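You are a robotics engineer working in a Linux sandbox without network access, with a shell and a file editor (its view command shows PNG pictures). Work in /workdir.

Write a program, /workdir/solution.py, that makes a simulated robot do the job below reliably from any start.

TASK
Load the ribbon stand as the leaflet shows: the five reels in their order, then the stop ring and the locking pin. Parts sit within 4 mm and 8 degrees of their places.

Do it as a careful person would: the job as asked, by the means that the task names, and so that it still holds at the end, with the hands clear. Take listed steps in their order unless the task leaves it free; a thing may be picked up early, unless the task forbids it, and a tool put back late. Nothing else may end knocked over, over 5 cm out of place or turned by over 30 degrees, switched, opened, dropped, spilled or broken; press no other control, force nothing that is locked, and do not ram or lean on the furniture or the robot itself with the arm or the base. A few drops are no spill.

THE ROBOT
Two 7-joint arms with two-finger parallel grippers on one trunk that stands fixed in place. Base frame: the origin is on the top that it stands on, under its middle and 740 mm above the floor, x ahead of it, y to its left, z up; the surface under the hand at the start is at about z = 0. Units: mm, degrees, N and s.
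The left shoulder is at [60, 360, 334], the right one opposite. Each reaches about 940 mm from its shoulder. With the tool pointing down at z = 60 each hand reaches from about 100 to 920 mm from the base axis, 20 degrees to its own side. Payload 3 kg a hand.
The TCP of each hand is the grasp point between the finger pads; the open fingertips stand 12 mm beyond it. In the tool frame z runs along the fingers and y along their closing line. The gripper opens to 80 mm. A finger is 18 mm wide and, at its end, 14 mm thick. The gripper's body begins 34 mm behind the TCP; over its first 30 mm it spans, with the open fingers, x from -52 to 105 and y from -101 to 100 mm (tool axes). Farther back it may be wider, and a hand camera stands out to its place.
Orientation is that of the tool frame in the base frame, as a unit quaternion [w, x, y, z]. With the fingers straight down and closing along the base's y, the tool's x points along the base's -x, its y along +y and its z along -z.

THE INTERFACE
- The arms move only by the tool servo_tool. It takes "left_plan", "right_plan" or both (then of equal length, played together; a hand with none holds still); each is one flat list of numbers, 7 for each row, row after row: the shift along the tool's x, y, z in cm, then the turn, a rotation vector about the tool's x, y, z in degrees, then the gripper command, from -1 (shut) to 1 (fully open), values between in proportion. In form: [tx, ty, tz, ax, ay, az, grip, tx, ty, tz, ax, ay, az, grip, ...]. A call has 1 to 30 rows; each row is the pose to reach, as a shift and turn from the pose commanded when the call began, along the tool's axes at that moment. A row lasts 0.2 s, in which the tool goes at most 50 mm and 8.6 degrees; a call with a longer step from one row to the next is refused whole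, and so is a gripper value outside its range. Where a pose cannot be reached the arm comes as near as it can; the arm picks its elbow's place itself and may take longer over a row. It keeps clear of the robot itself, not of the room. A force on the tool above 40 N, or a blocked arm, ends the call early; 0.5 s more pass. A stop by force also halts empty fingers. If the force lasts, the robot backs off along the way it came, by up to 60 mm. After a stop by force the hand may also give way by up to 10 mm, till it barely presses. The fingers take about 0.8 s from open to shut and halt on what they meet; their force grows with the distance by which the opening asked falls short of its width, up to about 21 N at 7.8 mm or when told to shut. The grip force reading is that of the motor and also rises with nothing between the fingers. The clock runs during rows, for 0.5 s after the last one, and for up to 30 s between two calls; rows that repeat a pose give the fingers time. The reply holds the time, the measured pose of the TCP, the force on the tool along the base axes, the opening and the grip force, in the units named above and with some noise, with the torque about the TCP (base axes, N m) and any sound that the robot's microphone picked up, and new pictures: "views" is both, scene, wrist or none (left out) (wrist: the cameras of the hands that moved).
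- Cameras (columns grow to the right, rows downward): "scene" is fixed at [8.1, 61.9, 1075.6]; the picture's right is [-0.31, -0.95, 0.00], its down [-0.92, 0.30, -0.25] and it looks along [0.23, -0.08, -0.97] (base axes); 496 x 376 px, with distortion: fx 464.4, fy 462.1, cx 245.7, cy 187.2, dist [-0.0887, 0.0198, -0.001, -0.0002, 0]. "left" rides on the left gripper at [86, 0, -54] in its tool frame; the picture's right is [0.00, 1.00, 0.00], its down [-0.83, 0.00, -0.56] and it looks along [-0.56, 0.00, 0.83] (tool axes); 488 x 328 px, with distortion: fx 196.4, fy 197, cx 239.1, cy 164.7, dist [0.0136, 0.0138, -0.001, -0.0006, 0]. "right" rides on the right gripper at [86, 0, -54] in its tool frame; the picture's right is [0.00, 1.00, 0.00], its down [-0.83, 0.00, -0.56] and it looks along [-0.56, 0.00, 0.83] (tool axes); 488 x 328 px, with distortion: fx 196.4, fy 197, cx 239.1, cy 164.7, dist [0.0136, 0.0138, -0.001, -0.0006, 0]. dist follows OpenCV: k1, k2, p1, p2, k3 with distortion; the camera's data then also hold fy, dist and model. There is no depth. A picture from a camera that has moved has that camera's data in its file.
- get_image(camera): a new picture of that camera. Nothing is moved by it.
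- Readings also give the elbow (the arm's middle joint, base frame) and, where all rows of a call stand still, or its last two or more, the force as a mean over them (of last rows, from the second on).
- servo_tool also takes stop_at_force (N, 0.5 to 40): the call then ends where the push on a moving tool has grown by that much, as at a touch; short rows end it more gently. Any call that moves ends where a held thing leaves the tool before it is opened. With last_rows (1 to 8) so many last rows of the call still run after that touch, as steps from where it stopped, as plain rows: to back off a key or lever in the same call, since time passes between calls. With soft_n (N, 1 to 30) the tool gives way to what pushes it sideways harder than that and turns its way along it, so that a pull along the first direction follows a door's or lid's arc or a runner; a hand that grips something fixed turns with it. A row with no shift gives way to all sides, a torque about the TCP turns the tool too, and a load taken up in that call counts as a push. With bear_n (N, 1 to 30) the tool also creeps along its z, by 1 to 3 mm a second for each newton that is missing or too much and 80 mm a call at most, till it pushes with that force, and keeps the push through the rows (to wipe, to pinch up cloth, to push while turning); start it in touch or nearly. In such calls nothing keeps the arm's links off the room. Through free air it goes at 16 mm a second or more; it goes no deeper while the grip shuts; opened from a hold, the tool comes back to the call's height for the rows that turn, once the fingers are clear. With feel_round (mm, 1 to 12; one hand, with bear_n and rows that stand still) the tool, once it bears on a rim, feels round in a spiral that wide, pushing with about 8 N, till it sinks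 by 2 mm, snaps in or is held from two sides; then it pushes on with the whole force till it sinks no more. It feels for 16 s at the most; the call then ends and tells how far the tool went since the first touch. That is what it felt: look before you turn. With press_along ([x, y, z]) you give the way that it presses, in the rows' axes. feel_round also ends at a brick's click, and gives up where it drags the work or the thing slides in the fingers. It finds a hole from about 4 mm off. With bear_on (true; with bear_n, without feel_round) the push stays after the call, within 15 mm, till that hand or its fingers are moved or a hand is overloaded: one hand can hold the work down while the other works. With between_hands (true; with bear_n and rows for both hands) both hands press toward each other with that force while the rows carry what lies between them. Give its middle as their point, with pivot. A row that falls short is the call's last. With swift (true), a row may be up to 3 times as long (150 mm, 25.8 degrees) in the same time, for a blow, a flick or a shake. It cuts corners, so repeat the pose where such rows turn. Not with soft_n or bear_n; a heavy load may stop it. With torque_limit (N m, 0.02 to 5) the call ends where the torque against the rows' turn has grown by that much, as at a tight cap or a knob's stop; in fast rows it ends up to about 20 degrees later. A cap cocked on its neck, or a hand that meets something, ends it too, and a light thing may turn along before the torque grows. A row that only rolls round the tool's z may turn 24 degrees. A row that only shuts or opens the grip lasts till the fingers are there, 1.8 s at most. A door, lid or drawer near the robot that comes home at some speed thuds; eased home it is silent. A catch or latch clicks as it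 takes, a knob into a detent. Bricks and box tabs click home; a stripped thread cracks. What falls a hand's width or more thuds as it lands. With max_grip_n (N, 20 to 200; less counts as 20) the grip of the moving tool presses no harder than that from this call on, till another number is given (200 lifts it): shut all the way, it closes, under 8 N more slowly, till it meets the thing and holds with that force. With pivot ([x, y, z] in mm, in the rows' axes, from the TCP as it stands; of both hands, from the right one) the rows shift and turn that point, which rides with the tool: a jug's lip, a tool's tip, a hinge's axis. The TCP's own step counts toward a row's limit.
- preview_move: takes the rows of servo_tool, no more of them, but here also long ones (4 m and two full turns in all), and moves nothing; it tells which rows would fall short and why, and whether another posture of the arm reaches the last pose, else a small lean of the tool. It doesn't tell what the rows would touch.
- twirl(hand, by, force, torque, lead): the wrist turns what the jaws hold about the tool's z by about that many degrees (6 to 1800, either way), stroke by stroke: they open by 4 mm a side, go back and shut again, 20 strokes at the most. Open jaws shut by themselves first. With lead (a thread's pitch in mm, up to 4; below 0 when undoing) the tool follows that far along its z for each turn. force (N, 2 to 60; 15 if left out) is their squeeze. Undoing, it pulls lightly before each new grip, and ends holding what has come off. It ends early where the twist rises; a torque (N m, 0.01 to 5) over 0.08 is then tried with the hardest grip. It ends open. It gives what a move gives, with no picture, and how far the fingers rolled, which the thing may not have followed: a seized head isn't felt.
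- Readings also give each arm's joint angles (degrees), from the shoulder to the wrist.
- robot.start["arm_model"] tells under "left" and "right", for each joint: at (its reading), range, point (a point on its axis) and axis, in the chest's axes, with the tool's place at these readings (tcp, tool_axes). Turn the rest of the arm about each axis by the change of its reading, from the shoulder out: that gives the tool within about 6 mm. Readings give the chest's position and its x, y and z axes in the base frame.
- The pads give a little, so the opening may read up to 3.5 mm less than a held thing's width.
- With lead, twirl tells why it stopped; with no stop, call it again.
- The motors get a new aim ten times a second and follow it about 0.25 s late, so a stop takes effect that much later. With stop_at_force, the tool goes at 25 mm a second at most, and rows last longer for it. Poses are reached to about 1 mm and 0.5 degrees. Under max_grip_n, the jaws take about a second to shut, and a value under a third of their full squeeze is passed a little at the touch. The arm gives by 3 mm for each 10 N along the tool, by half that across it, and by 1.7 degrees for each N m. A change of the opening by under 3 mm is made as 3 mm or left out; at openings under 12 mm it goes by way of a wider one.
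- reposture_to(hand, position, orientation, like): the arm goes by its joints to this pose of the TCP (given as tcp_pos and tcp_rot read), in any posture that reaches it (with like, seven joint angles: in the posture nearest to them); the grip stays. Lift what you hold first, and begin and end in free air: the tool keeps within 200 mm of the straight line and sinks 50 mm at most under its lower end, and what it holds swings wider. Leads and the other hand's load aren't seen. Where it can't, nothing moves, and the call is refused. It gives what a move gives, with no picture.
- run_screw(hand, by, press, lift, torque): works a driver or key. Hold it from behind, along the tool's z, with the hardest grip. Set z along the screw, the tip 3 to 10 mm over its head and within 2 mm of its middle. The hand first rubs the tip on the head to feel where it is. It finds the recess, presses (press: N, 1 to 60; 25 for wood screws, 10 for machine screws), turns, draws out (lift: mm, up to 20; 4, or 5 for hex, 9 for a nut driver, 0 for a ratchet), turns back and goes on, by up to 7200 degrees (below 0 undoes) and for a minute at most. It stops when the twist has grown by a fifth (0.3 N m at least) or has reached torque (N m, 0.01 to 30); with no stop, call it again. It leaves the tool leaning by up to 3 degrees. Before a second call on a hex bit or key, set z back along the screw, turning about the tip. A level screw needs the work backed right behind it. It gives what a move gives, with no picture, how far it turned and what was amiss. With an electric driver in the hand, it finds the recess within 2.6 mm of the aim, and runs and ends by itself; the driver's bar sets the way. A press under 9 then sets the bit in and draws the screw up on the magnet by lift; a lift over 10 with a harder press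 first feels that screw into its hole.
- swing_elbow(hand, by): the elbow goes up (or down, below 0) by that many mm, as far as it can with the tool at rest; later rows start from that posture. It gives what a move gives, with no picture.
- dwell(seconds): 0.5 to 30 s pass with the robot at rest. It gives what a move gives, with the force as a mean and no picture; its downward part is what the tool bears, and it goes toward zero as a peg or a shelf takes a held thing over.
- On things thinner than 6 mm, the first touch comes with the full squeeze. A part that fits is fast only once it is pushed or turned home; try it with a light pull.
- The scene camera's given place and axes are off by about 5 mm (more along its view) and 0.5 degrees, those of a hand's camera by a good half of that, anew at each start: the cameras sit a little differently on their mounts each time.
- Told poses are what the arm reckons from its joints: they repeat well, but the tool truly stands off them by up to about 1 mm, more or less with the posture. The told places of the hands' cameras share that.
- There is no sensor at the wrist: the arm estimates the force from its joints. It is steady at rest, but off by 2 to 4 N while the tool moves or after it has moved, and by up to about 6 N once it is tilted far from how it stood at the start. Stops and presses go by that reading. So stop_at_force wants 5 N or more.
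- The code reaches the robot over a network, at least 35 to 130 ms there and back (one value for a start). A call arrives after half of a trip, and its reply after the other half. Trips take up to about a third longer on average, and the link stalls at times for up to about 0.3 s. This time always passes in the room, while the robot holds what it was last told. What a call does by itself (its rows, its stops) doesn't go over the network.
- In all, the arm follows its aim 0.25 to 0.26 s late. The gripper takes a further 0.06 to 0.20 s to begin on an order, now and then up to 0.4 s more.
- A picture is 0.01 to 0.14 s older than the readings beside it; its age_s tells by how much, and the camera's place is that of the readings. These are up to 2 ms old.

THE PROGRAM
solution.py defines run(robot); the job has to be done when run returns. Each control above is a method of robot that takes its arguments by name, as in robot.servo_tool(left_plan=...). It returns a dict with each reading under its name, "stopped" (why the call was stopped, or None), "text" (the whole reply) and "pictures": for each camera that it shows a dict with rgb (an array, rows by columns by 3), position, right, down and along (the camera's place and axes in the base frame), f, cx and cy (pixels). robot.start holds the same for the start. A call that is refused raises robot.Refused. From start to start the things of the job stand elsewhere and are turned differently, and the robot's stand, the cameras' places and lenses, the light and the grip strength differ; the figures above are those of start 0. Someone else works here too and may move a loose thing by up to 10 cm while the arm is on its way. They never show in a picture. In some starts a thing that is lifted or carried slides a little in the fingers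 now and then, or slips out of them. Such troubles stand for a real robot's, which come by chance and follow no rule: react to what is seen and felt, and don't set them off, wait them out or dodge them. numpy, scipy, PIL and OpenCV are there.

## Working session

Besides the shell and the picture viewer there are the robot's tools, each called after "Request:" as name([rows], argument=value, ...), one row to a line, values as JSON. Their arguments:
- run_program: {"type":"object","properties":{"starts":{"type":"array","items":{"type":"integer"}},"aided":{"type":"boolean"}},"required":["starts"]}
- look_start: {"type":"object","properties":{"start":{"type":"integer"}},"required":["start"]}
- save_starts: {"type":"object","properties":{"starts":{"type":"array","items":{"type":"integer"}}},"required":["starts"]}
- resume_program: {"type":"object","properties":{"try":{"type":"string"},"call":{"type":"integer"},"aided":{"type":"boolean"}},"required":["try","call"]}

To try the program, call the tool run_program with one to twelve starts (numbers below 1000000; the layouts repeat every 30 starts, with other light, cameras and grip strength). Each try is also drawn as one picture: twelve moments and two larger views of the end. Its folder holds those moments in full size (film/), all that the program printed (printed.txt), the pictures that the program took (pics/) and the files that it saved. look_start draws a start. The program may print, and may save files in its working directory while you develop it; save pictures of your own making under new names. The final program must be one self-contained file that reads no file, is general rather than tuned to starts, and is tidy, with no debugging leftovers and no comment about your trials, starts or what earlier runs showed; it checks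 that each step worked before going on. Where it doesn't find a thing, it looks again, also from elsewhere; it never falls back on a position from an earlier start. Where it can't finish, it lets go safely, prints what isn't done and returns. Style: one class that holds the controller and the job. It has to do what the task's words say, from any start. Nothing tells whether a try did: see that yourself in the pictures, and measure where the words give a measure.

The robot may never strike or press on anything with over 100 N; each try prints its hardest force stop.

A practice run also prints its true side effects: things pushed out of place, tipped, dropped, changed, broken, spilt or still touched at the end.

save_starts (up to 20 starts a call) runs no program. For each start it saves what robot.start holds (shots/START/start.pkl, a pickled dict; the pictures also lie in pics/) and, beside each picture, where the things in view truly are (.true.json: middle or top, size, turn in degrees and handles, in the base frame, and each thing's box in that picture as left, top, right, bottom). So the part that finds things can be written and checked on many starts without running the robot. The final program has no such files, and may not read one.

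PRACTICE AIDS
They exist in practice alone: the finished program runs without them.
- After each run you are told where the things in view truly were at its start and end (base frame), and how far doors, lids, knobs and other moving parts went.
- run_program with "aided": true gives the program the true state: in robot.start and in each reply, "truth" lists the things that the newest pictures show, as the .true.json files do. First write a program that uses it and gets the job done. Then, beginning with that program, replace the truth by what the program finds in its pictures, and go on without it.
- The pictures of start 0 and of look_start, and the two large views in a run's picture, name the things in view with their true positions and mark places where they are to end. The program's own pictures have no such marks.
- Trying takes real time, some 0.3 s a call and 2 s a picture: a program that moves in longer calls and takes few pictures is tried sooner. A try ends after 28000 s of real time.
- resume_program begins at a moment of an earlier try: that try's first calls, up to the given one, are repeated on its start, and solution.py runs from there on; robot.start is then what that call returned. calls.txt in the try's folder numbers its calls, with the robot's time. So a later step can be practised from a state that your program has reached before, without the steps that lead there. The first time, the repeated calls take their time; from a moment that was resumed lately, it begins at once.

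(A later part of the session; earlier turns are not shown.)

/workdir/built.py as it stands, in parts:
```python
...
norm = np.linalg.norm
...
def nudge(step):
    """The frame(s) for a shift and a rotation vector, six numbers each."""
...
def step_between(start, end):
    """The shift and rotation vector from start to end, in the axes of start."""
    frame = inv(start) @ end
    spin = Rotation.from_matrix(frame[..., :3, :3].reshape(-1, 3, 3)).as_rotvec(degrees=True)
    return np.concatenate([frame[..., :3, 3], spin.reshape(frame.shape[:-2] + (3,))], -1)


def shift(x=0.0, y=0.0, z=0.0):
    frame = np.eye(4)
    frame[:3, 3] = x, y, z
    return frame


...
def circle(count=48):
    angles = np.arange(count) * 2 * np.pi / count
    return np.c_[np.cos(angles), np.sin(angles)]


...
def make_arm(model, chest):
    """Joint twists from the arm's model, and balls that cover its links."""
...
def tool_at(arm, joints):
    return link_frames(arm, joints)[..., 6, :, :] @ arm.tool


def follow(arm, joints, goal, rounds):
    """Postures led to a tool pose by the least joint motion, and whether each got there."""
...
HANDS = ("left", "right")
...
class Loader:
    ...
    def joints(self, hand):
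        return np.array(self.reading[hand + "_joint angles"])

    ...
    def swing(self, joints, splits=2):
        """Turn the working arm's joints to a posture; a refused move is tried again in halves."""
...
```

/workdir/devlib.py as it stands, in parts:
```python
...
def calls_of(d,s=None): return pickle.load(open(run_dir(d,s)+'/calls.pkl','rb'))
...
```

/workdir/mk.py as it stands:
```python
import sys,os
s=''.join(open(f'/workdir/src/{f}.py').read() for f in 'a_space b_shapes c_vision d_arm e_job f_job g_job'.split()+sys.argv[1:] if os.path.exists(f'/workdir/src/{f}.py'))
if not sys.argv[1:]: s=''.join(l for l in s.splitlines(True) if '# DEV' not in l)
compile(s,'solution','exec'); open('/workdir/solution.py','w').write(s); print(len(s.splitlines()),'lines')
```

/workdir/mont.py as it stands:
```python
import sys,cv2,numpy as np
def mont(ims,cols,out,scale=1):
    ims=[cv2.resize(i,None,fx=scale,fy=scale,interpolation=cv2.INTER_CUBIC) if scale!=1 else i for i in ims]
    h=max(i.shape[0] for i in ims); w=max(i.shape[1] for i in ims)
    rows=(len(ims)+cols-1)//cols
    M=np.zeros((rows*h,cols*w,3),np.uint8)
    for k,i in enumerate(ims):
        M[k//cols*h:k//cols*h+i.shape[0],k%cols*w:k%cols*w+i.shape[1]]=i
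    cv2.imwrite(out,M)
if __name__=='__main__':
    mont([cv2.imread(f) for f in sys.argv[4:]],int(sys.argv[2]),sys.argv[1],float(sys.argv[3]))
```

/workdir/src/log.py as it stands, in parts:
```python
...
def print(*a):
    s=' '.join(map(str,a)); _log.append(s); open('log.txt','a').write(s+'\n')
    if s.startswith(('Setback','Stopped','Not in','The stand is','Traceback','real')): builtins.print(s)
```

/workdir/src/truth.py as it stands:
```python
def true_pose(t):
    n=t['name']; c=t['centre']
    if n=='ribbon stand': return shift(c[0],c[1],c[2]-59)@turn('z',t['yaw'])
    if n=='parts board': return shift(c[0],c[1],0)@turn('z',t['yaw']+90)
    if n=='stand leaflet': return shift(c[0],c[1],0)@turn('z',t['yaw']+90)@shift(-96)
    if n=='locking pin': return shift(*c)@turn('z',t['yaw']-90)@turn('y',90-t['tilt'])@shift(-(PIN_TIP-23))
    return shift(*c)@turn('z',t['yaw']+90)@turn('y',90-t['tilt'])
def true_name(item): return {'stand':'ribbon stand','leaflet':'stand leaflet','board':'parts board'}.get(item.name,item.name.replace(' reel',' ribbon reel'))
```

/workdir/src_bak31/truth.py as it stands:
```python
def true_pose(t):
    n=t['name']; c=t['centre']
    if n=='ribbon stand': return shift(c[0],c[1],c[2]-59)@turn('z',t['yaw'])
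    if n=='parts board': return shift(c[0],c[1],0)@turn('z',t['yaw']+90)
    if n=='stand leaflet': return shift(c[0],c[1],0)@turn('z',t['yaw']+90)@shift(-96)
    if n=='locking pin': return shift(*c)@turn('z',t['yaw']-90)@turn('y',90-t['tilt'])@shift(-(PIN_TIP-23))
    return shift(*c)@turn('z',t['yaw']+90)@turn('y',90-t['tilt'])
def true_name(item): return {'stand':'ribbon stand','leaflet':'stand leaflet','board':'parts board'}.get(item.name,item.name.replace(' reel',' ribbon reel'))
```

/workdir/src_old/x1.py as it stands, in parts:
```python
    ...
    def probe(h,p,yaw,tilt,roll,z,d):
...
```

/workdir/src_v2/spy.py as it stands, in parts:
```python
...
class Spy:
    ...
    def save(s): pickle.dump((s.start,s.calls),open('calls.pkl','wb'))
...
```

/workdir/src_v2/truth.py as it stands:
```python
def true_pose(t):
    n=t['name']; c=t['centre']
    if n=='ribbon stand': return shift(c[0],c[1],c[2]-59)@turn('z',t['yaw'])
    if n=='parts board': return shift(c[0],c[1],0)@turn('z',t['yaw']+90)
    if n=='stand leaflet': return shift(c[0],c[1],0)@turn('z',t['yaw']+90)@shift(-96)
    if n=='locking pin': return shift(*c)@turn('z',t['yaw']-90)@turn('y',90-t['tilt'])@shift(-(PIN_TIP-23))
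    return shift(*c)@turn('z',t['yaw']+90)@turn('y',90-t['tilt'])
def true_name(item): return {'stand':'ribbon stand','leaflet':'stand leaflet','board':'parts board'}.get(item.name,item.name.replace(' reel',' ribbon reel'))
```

```bash
cd /workdir; cat > src/x7.py <<'E'


def run(robot):
    import pickle
    L=Loader.__new__(Loader); vars(L).update(pickle.load(open('/workdir/runs/033_start126/states.pkl','rb'))[80]); L.robot=robot
    L.reading=robot.start; L.load=None
    a=L.joints('right'); b=np.array([28.2,21.5,12.4,110.2,-21.1,52.9,-37.3])
    for f in (0.4,0.55,0.62,0.68,0.74,0.8,0.84,0.88,0.92,0.96,1.0):
        try: L.swing(a+(b-a)*f)
        except RuntimeError as e: print('STOP',e)
        r=L.reading; print(f,r['time'],r['right_tcp_pos'],r['right_ft_force'],r['right_joint angles'],r['stopped'])
        if f in(0.8,0.88): robot.get_image(camera='scene'); robot.get_image(camera='right')
    for rep in range(2):
        for j in (a,b):
            try: L.swing(j)
            except RuntimeError as e: print('STOP',e)
            r=L.reading; print(r['time'],r['right_tcp_pos'],r['right_ft_force'],r['right_joint angles'],r['stopped']); print(r['text'].splitlines()[-2:])
E
python3 mk.py x7
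```

```text
1499 lines
```

Request:
resume_program(try="033_start126", call=79, aided=true)

```text
start 126: the program ran to its end; ended at 228 s after 19 calls; force stops 0; side effects: ribbons red is still touched; ribbons leaflet is still touched; picture: runs/034_start126/film.png
truly, at the start (base frame, mm): ribbon stand middle [313.0, -93.0, 59.0], turned 167.0 degrees; red ribbon reel middle [434.0, -380.0, 39.0], turned -176.0 degrees; gold ribbon reel middle [297.0, 120.0, 39.0], turned -180.0 degrees; green ribbon reel middle [343.0, -296.0, 39.0], turned -176.0 degrees; pink ribbon reel middle [387.0, 210.0, 39.0], turned -180.0 degrees; blue ribbon reel middle [265.0, -392.0, 39.0], turned -176.0 degrees; stop ring middle [212.0, 119.0, 30.0], turned -180.0 degrees; locking pin middle [370.0, 38.0, 10.0], turned -94.0 degrees; stand leaflet middle [615.0, -94.0, 133.0], turned -90.0 degrees; parts board middle [302.0, 170.0, 8.0], turned -90.0 degrees
truly, at the end (base frame, mm): ribbon stand middle [313.0, -93.0, 59.0], turned 167.0 degrees; red ribbon reel middle [558.0, 8.0, 215.0], turned 146.0 degrees; gold ribbon reel middle [297.0, 120.0, 39.0], turned -180.0 degrees; green ribbon reel middle [343.0, -296.0, 39.0], turned -176.0 degrees; pink ribbon reel middle [387.0, 210.0, 39.0], turned -180.0 degrees; blue ribbon reel middle [265.0, -392.0, 39.0], turned -176.0 degrees; stop ring middle [212.0, 119.0, 30.0], turned -180.0 degrees; locking pin middle [370.0, 38.0, 10.0], turned -94.0 degrees; stand leaflet middle [576.0, 19.0, 133.0], turned -86.0 degrees; parts board middle [302.0, 170.0, 8.0], turned -90.0 degrees
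0.4 208.6 [596.6, -319.4, 321.6] [-0.3, -0.6, 0.7] [13.7, 6.2, -2.6, 111.6, -20.7, 76.4, -26.7] None
0.55 210.3 [606.1, -240.5, 290.7] [1.0, 1.4, -1.2] [17.0, 9.7, 1.4, 111.6, -20.8, 70.2, -29.4] None
0.62 211.3 [605.9, -201.7, 275.6] [0.2, 0.0, -0.5] [18.5, 11.5, 3.3, 111.5, -20.9, 67.5, -30.7] None
0.68 212.3 [603.4, -169.0, 262.8] [-0.1, -0.5, -2.0] [20.0, 13.2, 4.8, 111.2, -21.1, 65.4, -31.2] None
0.74 213.9 [598.3, -134.3, 250.9] [0.4, -0.9, -0.9] [21.2, 14.7, 6.6, 111.1, -21.1, 62.8, -32.5] None
0.8 214.8 [591.0, -101.2, 238.1] [0.6, 0.6, -2.0] [22.6, 16.3, 8.2, 110.8, -21.4, 60.7, -33.6] None
0.84 215.8 [585.1, -78.1, 229.8] [1.2, -0.5, -1.7] [23.6, 17.5, 9.3, 110.6, -21.6, 59.1, -33.9] None
0.88 216.7 [577.7, -56.9, 221.7] [0.5, -0.2, -0.1] [24.3, 18.4, 10.4, 110.7, -21.6, 57.4, -34.9] None
0.92 217.8 [569.1, -34.9, 213.6] [-0.6, 0.6, 0.2] [25.3, 19.4, 11.4, 110.6, -21.6, 55.9, -35.3] None
0.96 218.6 [559.4, -12.9, 206.5] [0.5, 0.3, -2.1] [26.1, 20.6, 12.6, 110.1, -21.6, 54.9, -36.4] None
1.0 219.5 [549.2, 7.5, 197.6] [-0.4, 0.0, -1.5] [27.0, 21.7, 13.7, 110.0, -21.8, 53.3, -36.8] None
222.0 [507.0, -502.8, 395.6] [-0.1, -0.5, 0.5] [1.6, -4.4, -10.4, 113.2, -20.3, 91.4, -19.7] None
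['chest position: [0.2, 0.0, 333.9]', 'chest axes: [[1.0, 0.0, 0.0], [0.0, 1.0, 0.0], [0.0, 0.0, 1.0]]']
223.7 [555.6, 9.8, 217.4] [5.7, -7.0, 29.6] [28.3, 18.7, 11.9, 112.4, -23.4, 48.8, -33.6] None
['chest position: [-0.0, 0.1, 333.9]', 'chest axes: [[1.0, 0.0003, 0.0006], [-0.0003, 1.0, 0.0001], [-0.0006, -0.0001, 1.0]]']
226.2 [507.7, -503.0, 396.9] [0.3, 0.5, -1.8] [2.6, -4.2, -11.3, 112.8, -20.4, 91.7, -20.0] None
['chest position: [0.2, 0.0, 333.9]', 'chest axes: [[1.0, 0.0, 0.0], [0.0, 1.0, 0.0], [0.0, 0.0, 1.0]]']
227.9 [556.5, 9.1, 219.4] [5.3, -8.3, 33.5] [26.6, 18.9, 13.7, 112.0, -24.0, 49.6, -33.4] None
['chest position: [-0.0, 0.1, 333.9]', 'chest axes: [[1.0, 0.0003, 0.0007], [-0.0003, 1.0, 0.0001], [-0.0007, -0.0001, 1.0]]']
```

```bash
cd /workdir; export OMP_NUM_THREADS=1 OPENBLAS_NUM_THREADS=1; cat > w1.py <<'E'
from devlib import *
np.set_printoptions(suppress=True,linewidth=220,precision=1)
for path in sorted(glob.glob('/workdir/runs/*')):
    if not os.path.exists(path+'/calls.pkl'): continue
    try: st,C=pickle.load(open(path+'/calls.pkl','rb'))
    except Exception: continue
    if 'arm_model' not in st: continue
    chest=shift(*st['chest position']); arms={h:make_arm(st['arm_model'][h],chest) for h in HANDS}
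    last=st
    for i,(n,k,r) in enumerate(C):
        if isinstance(r,str): continue
        if n=='reposture_to' and r.get('stopped') and 'like' in k:
            h=k['hand']; a=np.array(last[h+'_joint angles']); b=np.array(k['like']); j=np.array(r[h+'_joint angles'])
            line=np.linspace(a,b,401); T=tool_at(arms[h],line); t=tool_at(arms[h],j)
            d=norm(T[:,:3,3]-t[:3,3],axis=1); q=d.argmin(); qq=norm(line-j,axis=1).argmin()
            print(path[-12:],i+1,'dt %.1f'%(r['time']-last['time']),'D',b-a,'f %.2f %.2f'%(q/400,qq/400),'dj',j-line[qq],'off',(t-T[q])[:3,3],'rot',step_between(T[q],t)[3:],r['stopped'][18:50])
        if 'left_tcp_pos' in r: last=r
E
python3 w1.py
```

```text
/025_start62 98 dt 1.5 D [-26.4  -4.4   6.6   6.2  -0.7  -2.   36.5] f 0.65 0.61 dj [ 0.3 -0.2 -1.1  0.1  0.7  0.1  0.5] off [0.2 0.2 0.8] rot [-0.2  0.1 -0.3] d): the held thing left the tool
/026_start62 70 dt 31.0 D [  9.4  -2.9  -9.1 -25.2  -5.9  14.8 -12.6] f 0.00 0.00 dj [0.  0.1 0.  0.  0.  0.  0. ] off [-0.2 -0.2 -0.9] rot [ 0.   0.1 -0. ] d): the held thing left the tool
/026_start85 62 dt 1.6 D [ 27.7  32.5   0.7 -41.5   0.    8.8  16.8] f 0.50 0.51 dj [ 0.3 -0.  -0.3  0.1 -0.   0.2 -0.2] off [-0.5  0.1 -0.3] rot [0.1 0.1 0.2] ): the held thing left the tool;
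031_start107 213 dt 5.4 D [  8.    2.2 -34.1 -14.   18.1  32.  206.4] f 0.97 0.97 dj [ 1.5  0.6 -1.1 -0.9 -1.2  1.3 -0.3] off [-0.2  0.1 -0.5] rot [ 1.6  0.8 -0.2] d): the held thing left the tool
/031_start96 262 dt 2.4 D [ 27.1   4.8  -1.   -8.5  12.1  11.9 -76. ] f 0.75 0.74 dj [-3.5 -3.6  2.6  4.7  1.9 -6.6 -2.9] off [-0.9  0.2 -0.3] rot [-4.9 -4.   1.9] ): the held thing left the tool;
/031_start98 29 dt 1.2 D [ 18.6  -4.3 -16.2  23.3   0.  -18.    0.6] f 0.43 0.23 dj [-4.4 -0.6  5.1  4.4 -0.  -3.4 -0.3] off [-1.4 -1.7 -0.2] rot [ 0.1 -0.1  0.7] ): the held thing left the tool;
033_start126 80 dt 1.8 D [ 23.9  25.9  25.3  -2.8  -0.6 -38.8 -17.7] f 0.87 0.86 dj [-0.3  0.5  0.6 -0.7  0.4  0.6 -0.1] off [ 0.5 -0.3  0.8] rot [-0.7  0.1  0.5] d): the force on the tool passed
033_start150 151 dt 4.4 D [ -28.    21.9   20.5  -30.3  -10.2   -0.2 -172.9] f 0.75 0.88 dj [ -7.1 -11.1  -1.   11.3  22.  -17.1  -3.7] off [ 0.2 -0.8  0.4] rot [-25.4   6.    9.2] ): the held thing left the tool;
033_start150 512 dt 1.9 D [ -7.5  13.8   0.6 -16.7  -1.2   2.7  56.9] f 0.68 0.69 dj [-0.3 -0.   0.4  0.   0.1  0.1  0. ] off [ 0.1 -0.3 -0.3] rot [-0.   0.2 -0.6] ): the held thing left the tool;
```

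View /workdir/runs/034_start126/film.png

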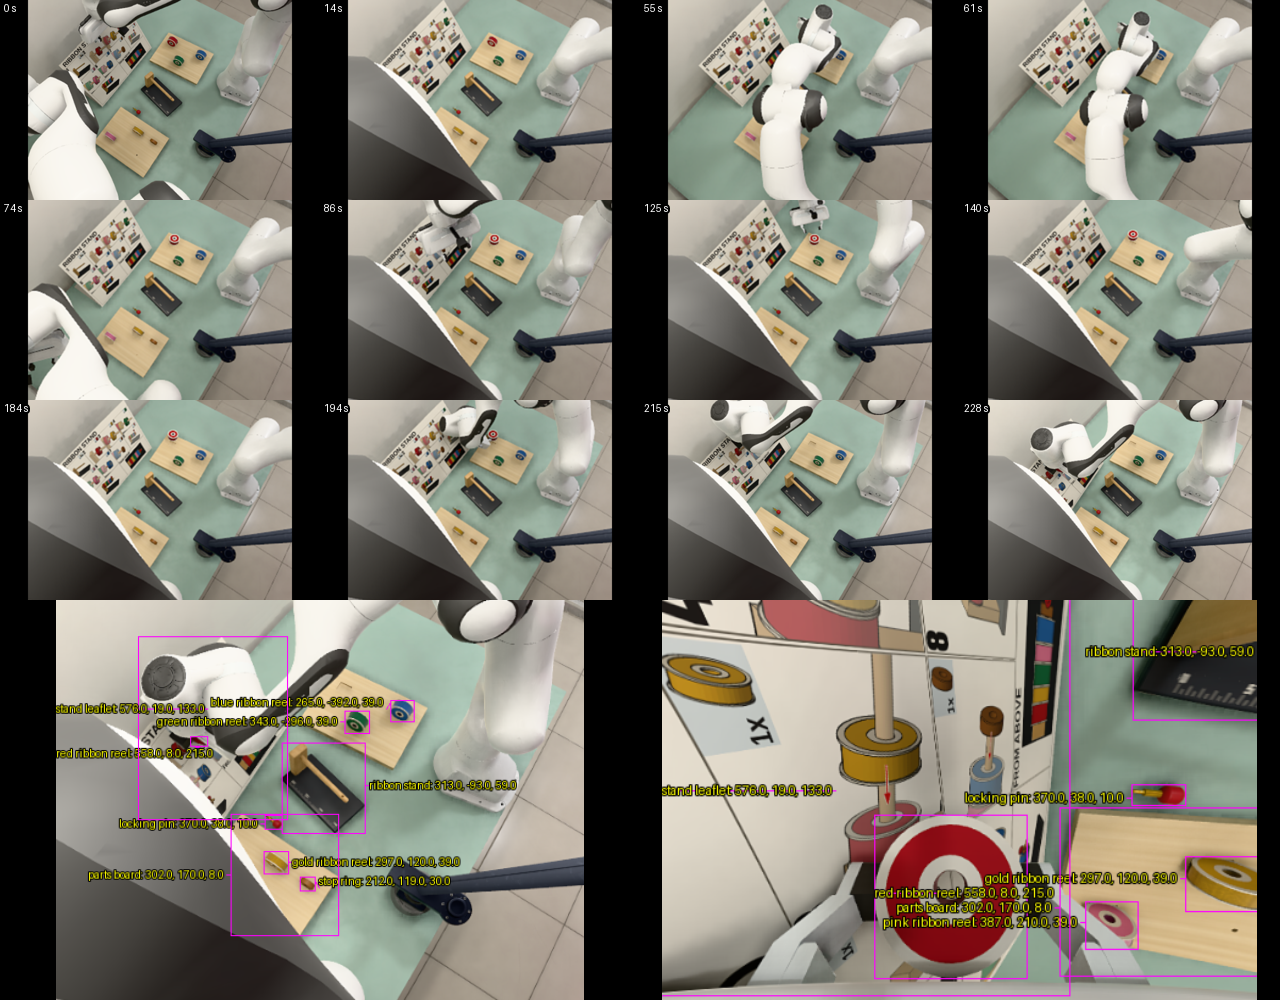

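```bash
cd /workdir; export OMP_NUM_THREADS=1 OPENBLAS_NUM_THREADS=1; cat > w2.py <<'E'
from devlib import *
np.set_printoptions(suppress=True,linewidth=220,precision=1)
for d,s,c in ((25,62,98),(26,85,62),(31,107,213),(31,96,262),(31,98,29),(33,126,80),(33,150,151),(33,150,512)):
    st,C=calls_of(d,s); chest=shift(*st['chest position']); n,k,r=C[c-1]; h=k['hand']; arm=make_arm(st['arm_model'][h],chest)
    last=[x[2] for x in C[:c-1] if not isinstance(x[2],str) and 'left_tcp_pos' in x[2]][-1]
    a=np.array(last[h+'_joint angles']); b=np.array(k['like']); j=np.array(r[h+'_joint angles'])
    A,B,t=tool_at(arm,a),tool_at(arm,b),tool_at(arm,j)
    print(d,s,c,'a',a,'b',b,'j',j,'frac',np.round((j-a)/(b-a),2).tolist())
    print('   A',A[:3,3],'B',B[:3,3],'t',t[:3,3],'told',r[h+'_tcp_pos'])
    u=(B-A)[:3,3]; f=(t-A)[:3,3]@u/(u@u); print('   straight f %.2f off'%f,(t-A)[:3,3]-f*u)
    S=step_between(A,B)[3:]; fs=np.linspace(0,1,201); R=A@nudge(np.c_[np.zeros((201,3)),fs[:,None]*S]); e=norm(step_between(R,t)[:,3:],axis=1); print('   slerp f %.2f err %.1f'%(fs[e.argmin()],e.min()))
    T=tool_at(arm,np.linspace(a,b,201)); e=norm(step_between(T,t)[:,3:],axis=1); print('   joint-line orientation f %.2f err %.1f'%(fs[e.argmin()],e.min()), r['stopped'])
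st,C=calls_of(33,126)
for i in (60,63,78,79,80,81,84,100,330):
    print(i,[(t['centre'],t['yaw']) for t in C[i][2].get('truth') or [] if 'leaflet' in t['name']])
E
python3 w2.py
```

```text
25 62 98 a [ 63.2  10.6  -0.3 130.7  -0.4  39.1 -20.5] b [ 36.8   6.2   6.3 136.9  -1.1  37.1  16. ] j [ 47.3   7.7   2.7 134.6  -0.2  38.    2.4] frac [0.6, 0.66, 0.45, 0.63, -0.27, 0.54, 0.63]
   A [302.  111.7 173.9] B [424.9 -17.8 175. ] t [388.1  31.8 175.5] told [388.7, 31.7, 175.3]
   straight f 0.66 off [5.4 5.1 0.9]
   slerp f 0.65 err 0.4
   joint-line orientation f 0.65 err 0.3 stopped (right hand): the held thing left the tool; the commanded pose is now the measured one
26 85 62 a [ 40.7 -16.1   0.3 163.3  -0.5  33.1 -57.4] b [ 68.4  16.4   1.  121.8  -0.5  41.9 -40.6] j [ 55.    0.3   0.3 142.4  -0.5  37.7 -49.1] frac [0.52, 0.5, 0.0, 0.5, 0.0, 0.52, 0.49]
   A [329.  126.9 174.9] B [ 262.1 -176.7  175. ] t [327.4 -25.5 186.5] told [327.1, -25.9, 186.2]
   straight f 0.48 off [30.5 -6.7 11.5]
   slerp f 0.52 err 0.2
   joint-line orientation f 0.52 err 0.2 stopped (left hand): the held thing left the tool; the commanded pose is now the measured one
31 107 213 a [  37.9   17.2   33.9  129.   -12.7   25.6 -188.8] b [ 45.9  19.4  -0.2 115.    5.4  57.6  17.6] j [ 47.2  19.9  -0.4 114.4   3.7  58.1  12.1] frac [1.16, 1.24, 1.01, 1.04, 0.91, 1.02, 0.97]
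   A [229.8 194.9 176. ] B [441.6  48.4 175. ] t [437.   53.4 173.1] told [437.1, 52.9, 173.2]
   straight f 0.97 off [ 0.8  1.2 -1.9]
   slerp f 1.00 err 7.6
   joint-line orientation f 0.97 err 1.8 stopped (right hand): the held thing left the tool; the commanded pose is now the measured one
31 96 262 a [  9.3  19.9   2.8 115.2 -19.3  77.8 -22.2] b [ 36.4  24.7   1.8 106.7  -7.2  89.7 -98.2] j [ 26.   19.9   4.6 113.6  -8.4  80.1 -81.7] frac [0.62, 0.0, -1.77, 0.19, 0.9, 0.19, 0.78]
   A [544.8 316.8 174.1] B [452.9  82.6 181.5] t [486.5 137.4 178.7] told [487.2, 136.9, 179.2]
   straight f 0.75 off [10.4 -4.1 -1. ]
   slerp f 0.77 err 7.1
   joint-line orientation f 0.77 err 6.5 stopped (left hand): the held thing left the tool; the commanded pose is now the measured one
31 98 29 a [  58.5    1.6   11.2  127.5  -21.4   43.6 -112. ] b [  77.1   -2.7   -5.   150.8  -21.4   25.6 -111.4] j [  58.3    0.    12.7  137.2  -21.4   36.2 -112.2] frac [-0.01, 0.37, -0.09, 0.42, 0.0, 0.41, -0.31]
   A [ 280.5 -154.   279.8] B [201.2 -68.1 175. ] t [ 246.2 -123.6  231.3] told [246.6, -123.4, 231.9]
   straight f 0.42 off [-0.8 -5.9 -4.2]
   slerp f 0.48 err 1.0
   joint-line orientation f 0.49 err 0.5 stopped (left hand): the held thing left the tool; the commanded pose is now the measured one
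33 126 80 a [  4.3  -4.4 -12.9 113.  -20.5  91.7 -19.6] b [ 28.2  21.5  12.4 110.2 -21.1  52.9 -37.3] j [ 24.6  18.3   9.5 109.9 -20.6  58.9 -34.9] frac [0.85, 0.88, 0.88, 1.09, 0.16, 0.84, 0.86]
   A [ 507.3 -502.6  396.7] B [549.2   9.1 199. ] t [580.5 -63.  225.9] told [580.5, -63.5, 225.9]
   straight f 0.86 off [37.  -3.   0.2]
   slerp f 0.86 err 1.4
   joint-line orientation f 0.86 err 0.6 stopped (right hand): the force on the tool passed its limit at 40 N (the readings are from after the stop); the commanded pose is now the measured one
33 150 151 a [ 15.8  -4.7   3.8 152.9 -24.5  77.9 -16.7] b [ -12.2   17.2   24.3  122.6  -34.7   77.7 -189.6] j [ -15.8    3.3   20.7  137.7  -11.4   60.6 -171.7] frac [1.13, 0.37, 0.82, 0.5, -1.29, 97.19, 0.9]
   A [326.  347.2 175.1] B [523.6 356.4 175. ] t [475.3 348.6 176.3] told [475.5, 348.8, 176.1]
   straight f 0.75 off [ 0.3 -5.6  1.3]
   slerp f 0.82 err 25.7
   joint-line orientation f 0.81 err 25.5 stopped (left hand): the held thing left the tool; the commanded pose is now the measured one
33 150 512 a [  5.1 -10.7   1.9 157.9   0.7  32.8 -11.5] b [ -2.4   3.1   2.5 141.2  -0.5  35.5  45.4] j [ -0.4  -1.2   2.7 146.4   0.   34.8  27.8] frac [0.73, 0.69, 1.45, 0.69, 0.59, 0.74, 0.69]
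   A [445.1 313.4 174.9] B [539.7 359.7 175. ] t [510.5 342.  176.6] told [510.6, 342.4, 176.3]
   straight f 0.68 off [ 1.3 -2.7  1.6]
   slerp f 0.69 err 0.2
   joint-line orientation f 0.69 err 0.2 stopped (left hand): the held thing left the tool; the commanded pose is now the measured one
60 []
63 []
78 []
79 [([621.0, -85.0, 133.0], -90.0)]
80 [([621.0, -85.0, 133.0], -90.0)]
81 []
84 [([621.0, -85.0, 133.0], -90.0)]
100 [([621.0, -85.0, 133.0], -90.0)]
330 [([621.0, -85.0, 133.0], -90.0)]
```

```bash
cd /workdir; export OMP_NUM_THREADS=1 OPENBLAS_NUM_THREADS=1; cat > w3.py <<'E'
from devlib import *
np.set_printoptions(suppress=True,linewidth=220,precision=1)
rows=[]
for path in sorted(glob.glob('/workdir/runs/03[13]*')):
    st,C=pickle.load(open(path+'/calls.pkl','rb'))
    chest=shift(*st['chest position']); arms={h:make_arm(st['arm_model'][h],chest) for h in HANDS}
    last=st; prev=None
    for i,(n,k,r) in enumerate(C):
        if isinstance(r,str): prev=None; continue
        if n=='reposture_to' and not r.get('stopped') and prev==('reposture_to',k['hand']):
            h=k['hand']; a=np.array(last[h+'_joint angles']); b=np.array(k['like']); j=np.array(r[h+'_joint angles'])
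            T=tool_at(arms[h],np.linspace(a,j,41)); S=step_between(T[:-1],T[1:]); 
            rows.append((r['time']-last['time'],norm(S[:,:3],axis=1).sum(),norm(S[:,3:],axis=1).sum(),np.abs(j-a)[:4].max(),np.abs(j-a)[4:6].max(),abs(j-a)[6],np.abs(j-b).max(),T[-1,2,3]-T[0,2,3],int(path.split('/')[-1][:3]),int(path.split('start')[1]),i+1))
        prev=(n,k.get('hand'))
        if 'left_tcp_pos' in r: last=r
R=np.array(rows); np.save('v/rep.npy',R); print(len(R))
import matplotlib; matplotlib.use('Agg'); import matplotlib.pyplot as P
f,ax=P.subplots(2,3,figsize=(15,9))
for a,k,t in zip(ax.flat,(1,2,3,4,5),('path','rot','j1-4','j5-6','j7')): a.scatter(R[:,k],R[:,0],s=5,c=R[:,7],cmap='coolwarm'); a.set_title(t); a.set_ylim(0,7)
ax.flat[5].scatter(R[:,3:6].max(1),R[:,0],s=5); ax.flat[5].set_ylim(0,7); ax.flat[5].set_xlim(0,150)
P.savefig('v/rep.png',dpi=80)
E
python3 w3.py; python3 - <<'E'
import pickle
st,C=pickle.load(open('/workdir/runs/033_start126/calls.pkl','rb'))
for i in (78,80,81): print(C[i][2]['text'][-500:]); print('--')
E
```

```text
619
nt angles: [0.1, -44.8, 0.0, 99.9, -0.1, 125.1, 0.1]
left_elbow: [-103.8, 360.1, 616.0]
right_tcp_pos: [507.3, -502.3, 396.9]
right_tcp_rot: [-0.209, -0.121, 0.963, -0.121]
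right_ft_force: [0.1, -0.4, -0.6]
right_moment: [-0.03, -0.05, -0.12]
right_gripper_width: 55.1
right_finger_force: 27.2
right_joint angles: [4.3, -4.4, -12.9, 113.0, -20.5, 91.7, -19.6]
right_elbow: [117.1, -374.0, 654.9]
chest position: [0.1, 0.0, 333.9]
chest axes: [[1.0, -0.0003, 0.0], [0.0003, 1.0, 0.0], [0.0, 0.0, 1.0]]
--
9.9, -0.1, 125.2, 0.2]
left_elbow: [-103.8, 360.1, 616.0]
right_tcp_pos: [393.9, 18.6, 366.9]
right_tcp_rot: [0.134, -0.403, 0.897, -0.12]
right_ft_force: [0.5, 0.8, -0.5]
right_moment: [-0.08, 0.03, -0.11]
right_gripper_width: 55.1
right_finger_force: 26.6
right_joint angles: [23.8, -14.0, 28.8, 130.0, -15.4, 56.0, 11.8]
right_elbow: [37.9, -326.1, 658.1]
chest position: [0.1, 0.0, 333.9]
chest axes: [[1.0, -0.0001, 0.0], [0.0001, 1.0, 0.0], [0.0, 0.0, 1.0]]
stops so far: 1, the hardest at 40 N
--
, -0.1, 125.2, 0.2]
left_elbow: [-103.8, 360.1, 616.0]
right_tcp_pos: [253.0, -10.9, 375.9]
right_tcp_rot: [0.343, -0.091, 0.929, -0.102]
right_ft_force: [0.7, -0.6, -1.6]
right_moment: [0.01, 0.01, 0.14]
right_gripper_width: 55.1
right_finger_force: 26.6
right_joint angles: [23.9, -45.6, 47.2, 149.7, -10.8, 53.5, 58.9]
right_elbow: [-135.1, -380.1, 594.9]
chest position: [0.2, 0.0, 333.9]
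chest axes: [[1.0, -0.0001, 0.0], [0.0001, 1.0, 0.0], [0.0, 0.0, 1.0]]
stops so far: 1, the hardest at 40 N
--Traceback (most recent call last):
  File "/workdir/w3.py", line 17, in <module>
    import matplotlib; matplotlib.use('Agg'); import matplotlib.pyplot as P
    ^^^^^^^^^^^^^^^^^
ModuleNotFoundError: No module named 'matplotlib'
```

```bash
cd /workdir; export OMP_NUM_THREADS=1 OPENBLAS_NUM_THREADS=1; cat > w4.py <<'E'
import numpy as np,cv2
R=np.load('v/rep.npy'); np.set_printoptions(suppress=True,linewidth=220,precision=1)
ims=[]
for x,t,mx in ((R[:,1],'path',900),(R[:,2],'rot',200),(R[:,3],'j1-4',60),(R[:,4],'j5-6',80),(R[:,5],'j7',200),(R[:,3:6].max(1),'jmax',100)):
    im=np.full((400,420,3),255,np.uint8)
    for s in range(7): cv2.line(im,(0,399-s*60),(419,399-s*60),(220,220,220))
    for a,b,z in zip(x,R[:,0],R[:,7]): cv2.circle(im,(int(a/mx*400),int(399-b*60)),2,(255,0,0) if z<-30 else (0,0,255) if z>30 else (0,140,0),-1)
    cv2.putText(im,t+' max %d'%mx,(10,20),0,0.6,(0,0,0)); ims.append(im)
cv2.imwrite('v/rep.png',np.vstack([np.hstack(ims[:3]),np.hstack(ims[3:])]))
E
python3 w4.py
```

```text
(no output)
```

View /workdir/v/rep.png

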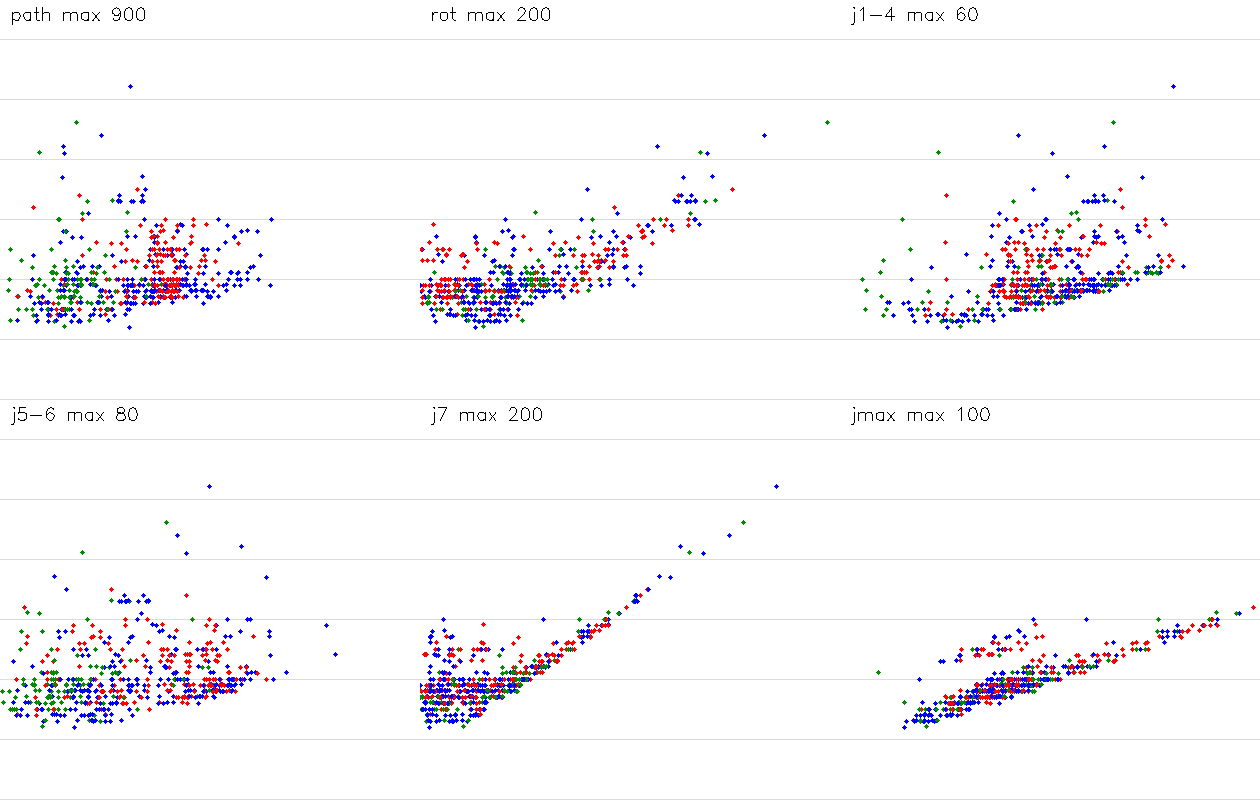

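```bash
cd /workdir; cat > src/x7.py <<'E'


def run(robot):
    import pickle
    np.set_printoptions(suppress=True,linewidth=200,precision=1)
    L=Loader.__new__(Loader); vars(L).update(pickle.load(open('/workdir/runs/033_start126/states.pkl','rb'))[80]); L.robot=robot
    L.reading=robot.start; L.load=None; arm=L.arms['right']
    a=L.joints('right'); b=np.array([28.2,21.5,12.4,110.2,-21.1,52.9,-37.3])
    def away(j,d): return follow(arm,j[None],shift(-0.7*d,0,0.7*d)@tool_at(arm,j),8)[0][0]
    def leaf():
        return [(t['centre'],t['yaw']) for t in robot.get_image(camera='scene')['truth'] if 'leaflet' in t['name']]
    first=leaf(); print(first)
    for d,n in eval(open('/workdir/probe.txt').read()):
        L.swing(away(a,d)); p,q=L.joints('right'),away(b,d)
        try:
            for j in np.linspace(p,q,n+1)[1:]: L.swing(j)
        except RuntimeError as e: print('STOP',e)
        L.swing(away(b,120)); L.swing(away(a,120)); now=leaf(); print(d,n,now)
        if now!=first: break
E
echo "[(40,1),(25,1),(15,1),(10,1),(0,8),(0,6),(0,4),(5,1),(0,3),(0,2),(0,1)]" > probe.txt; python3 mk.py x7
```

```text
1501 lines
```

Request:
resume_program(try="033_start126", call=79, aided=true)

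```text
start 126: the program ran to its end; ended at 309 s after 74 calls; force stops 0; side effects: ribbons red is still touched; picture: runs/035_start126/film.png
truly, at the start (base frame, mm): ribbon stand middle [313.0, -93.0, 59.0], turned 167.0 degrees; red ribbon reel middle [434.0, -380.0, 39.0], turned -176.0 degrees; gold ribbon reel middle [297.0, 120.0, 39.0], turned -180.0 degrees; green ribbon reel middle [343.0, -296.0, 39.0], turned -176.0 degrees; pink ribbon reel middle [387.0, 210.0, 39.0], turned -180.0 degrees; blue ribbon reel middle [265.0, -392.0, 39.0], turned -176.0 degrees; stop ring middle [212.0, 119.0, 30.0], turned -180.0 degrees; locking pin middle [370.0, 38.0, 10.0], turned -94.0 degrees; stand leaflet middle [615.0, -94.0, 133.0], turned -90.0 degrees; parts board middle [302.0, 170.0, 8.0], turned -90.0 degrees
truly, at the end (base frame, mm): ribbon stand middle [313.0, -93.0, 59.0], turned 167.0 degrees; red ribbon reel middle [420.0, -505.0, 477.0], turned 67.0 degrees; gold ribbon reel middle [294.0, 121.0, 39.0], turned -178.0 degrees; green ribbon reel middle [343.0, -296.0, 39.0], turned -176.0 degrees; pink ribbon reel middle [379.0, 214.0, 39.0], turned 2.0 degrees; blue ribbon reel middle [265.0, -392.0, 39.0], turned -176.0 degrees; stop ring middle [209.0, 117.0, 30.0], turned -178.0 degrees; locking pin middle [370.0, 38.0, 10.0], turned -94.0 degrees
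[]
40 1 []
25 1 []
15 1 []
10 1 []
0 8 []
0 6 []
0 4 []
5 1 []
0 3 []
0 2 []
0 1 []
```

```bash
cd /workdir; python3 - <<'E'
s=open('src/x7.py').read()
s=s.replace("robot.get_image(camera='scene')","robot.get_image(camera='right')").replace("first=leaf(); print(first)","first=[([615.0,-94.0,133.0],-90.0)]").replace("L.swing(away(b,120)); L.swing(away(a,120)); now=leaf(); print(d,n,now)","now=leaf(); L.swing(away(b,120)); L.swing(away(a,120)); print(d,n,now)")
open('src/x7.py','w').write(s)
E
python3 mk.py x7
```

```text
1501 lines
```

Request:
resume_program(try="033_start126", call=79, aided=true)

```text
start 126: the program ran to its end; ended at 214 s after 5 calls; force stops 0; side effects: ribbons red is still touched; picture: runs/036_start126/film.png
truly, at the start (base frame, mm): ribbon stand middle [313.0, -93.0, 59.0], turned 167.0 degrees; red ribbon reel middle [434.0, -380.0, 39.0], turned -176.0 degrees; gold ribbon reel middle [297.0, 120.0, 39.0], turned -180.0 degrees; green ribbon reel middle [343.0, -296.0, 39.0], turned -176.0 degrees; pink ribbon reel middle [387.0, 210.0, 39.0], turned -180.0 degrees; blue ribbon reel middle [265.0, -392.0, 39.0], turned -176.0 degrees; stop ring middle [212.0, 119.0, 30.0], turned -180.0 degrees; locking pin middle [370.0, 38.0, 10.0], turned -94.0 degrees; stand leaflet middle [615.0, -94.0, 133.0], turned -90.0 degrees; parts board middle [302.0, 170.0, 8.0], turned -90.0 degrees
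truly, at the end (base frame, mm): ribbon stand middle [313.0, -93.0, 59.0], turned 167.0 degrees; red ribbon reel middle [422.0, -504.0, 477.0], turned 67.0 degrees; gold ribbon reel middle [297.0, 120.0, 39.0], turned -180.0 degrees; green ribbon reel middle [343.0, -296.0, 39.0], turned -176.0 degrees; pink ribbon reel middle [387.0, 210.0, 39.0], turned -180.0 degrees; blue ribbon reel middle [265.0, -392.0, 39.0], turned -176.0 degrees; stop ring middle [212.0, 119.0, 30.0], turned -180.0 degrees; locking pin middle [370.0, 38.0, 10.0], turned -94.0 degrees
40 1 [([617.0, -91.0, 133.0], -90.0)]
```

```bash
cd /workdir; export OMP_NUM_THREADS=1 OPENBLAS_NUM_THREADS=1; cat > w5.py <<'E'
from devlib import *
np.set_printoptions(suppress=True,linewidth=220,precision=1)
for path in sorted(glob.glob('/workdir/runs/*')):
    if int(path.split('/')[-1][:3]) not in eval(sys.argv[1]) or not os.path.exists(path+'/calls.pkl'): continue
    st,C=pickle.load(open(path+'/calls.pkl','rb')); seen={}; out=[]
    for i,r in enumerate([st]+[c[2] for c in C]):
        if isinstance(r,str): continue
        for t in r.get('truth') or []:
            if t['name'] in('stand leaflet','parts board','ribbon stand'):
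                k=t['name']+str(t['centre'][1]>-100 and t['name']=='parts board'); c=np.r_[t['centre'][:2],t['yaw']]
                if k in seen and norm((c-seen[k][0])[:2])>(2.5 if 'ribbon' in k else 1.5): out.append('%s %d..%d %s'%(t['name'],seen[k][1],i,c-seen[k][0]))
                seen[k]=c,i
    print(path[-13:],out)
E
python3 w5.py "range(23,34)"
```

```text
s/023_start33 []
s/023_start37 []
s/023_start38 []
s/023_start43 []
s/023_start44 []
s/023_start47 []
s/023_start50 []
s/023_start58 []
s/024_start32 []
s/024_start35 []
s/024_start56 []
s/025_start60 ['stand leaflet 307..308 [ 3.  2. -1.]']
s/025_start61 []
s/025_start62 ['stand leaflet 59..60 [ 8.  0. -2.]']
s/025_start63 []
s/025_start64 []
s/025_start65 []
s/025_start66 []
s/025_start67 []
s/025_start68 []
s/025_start69 []
s/025_start70 []
s/025_start71 []
s/026_start62 []
s/026_start72 []
s/026_start74 []
s/026_start75 []
s/026_start76 []
s/026_start78 []
s/026_start79 []
s/026_start81 ['stand leaflet 283..284 [ 2. -9.  0.]']
s/026_start82 []
s/026_start84 []
s/026_start85 []
s/026_start87 []
s/027_start62 []
s/027_start73 []
s/027_start77 []
s/027_start80 []
s/027_start82 []
s/027_start83 []
s/027_start85 []
s/027_start86 []
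s/027_start88 []
s/027_start89 ['ribbon stand 79..80 [-4.  2.  0.]']
s/027_start90 []
s/027_start91 []
s/028_start82 []
s/029_start89 []
s/030_start89 []
/031_start103 ['stand leaflet 225..226 [ 4. -2.  0.]', 'stand leaflet 273..298 [13.  6. -1.]']
/031_start104 []
/031_start107 ['stand leaflet 340..341 [10.  0. -2.]']
/031_start109 []
/031_start111 []
/031_start112 []
/031_start120 ['stand leaflet 272..273 [ 2.  1. -1.]', 'stand leaflet 281..282 [ 5.  1. -1.]', 'stand leaflet 284..285 [ 6.  4. -1.]']
s/031_start93 []
s/031_start94 []
s/031_start96 []
s/031_start97 []
s/031_start98 []
s/032_start98 []
/033_start123 []
/033_start124 []
/033_start126 ['stand leaflet 69..70 [2. 3. 0.]', 'stand leaflet 78..80 [4. 6. 0.]']
/033_start127 []
/033_start128 []
/033_start133 []
/033_start134 []
/033_start137 []
/033_start139 []
/033_start141 []
/033_start142 []
/033_start150 ['stand leaflet 306..307 [ 0. -9.  0.]']
```

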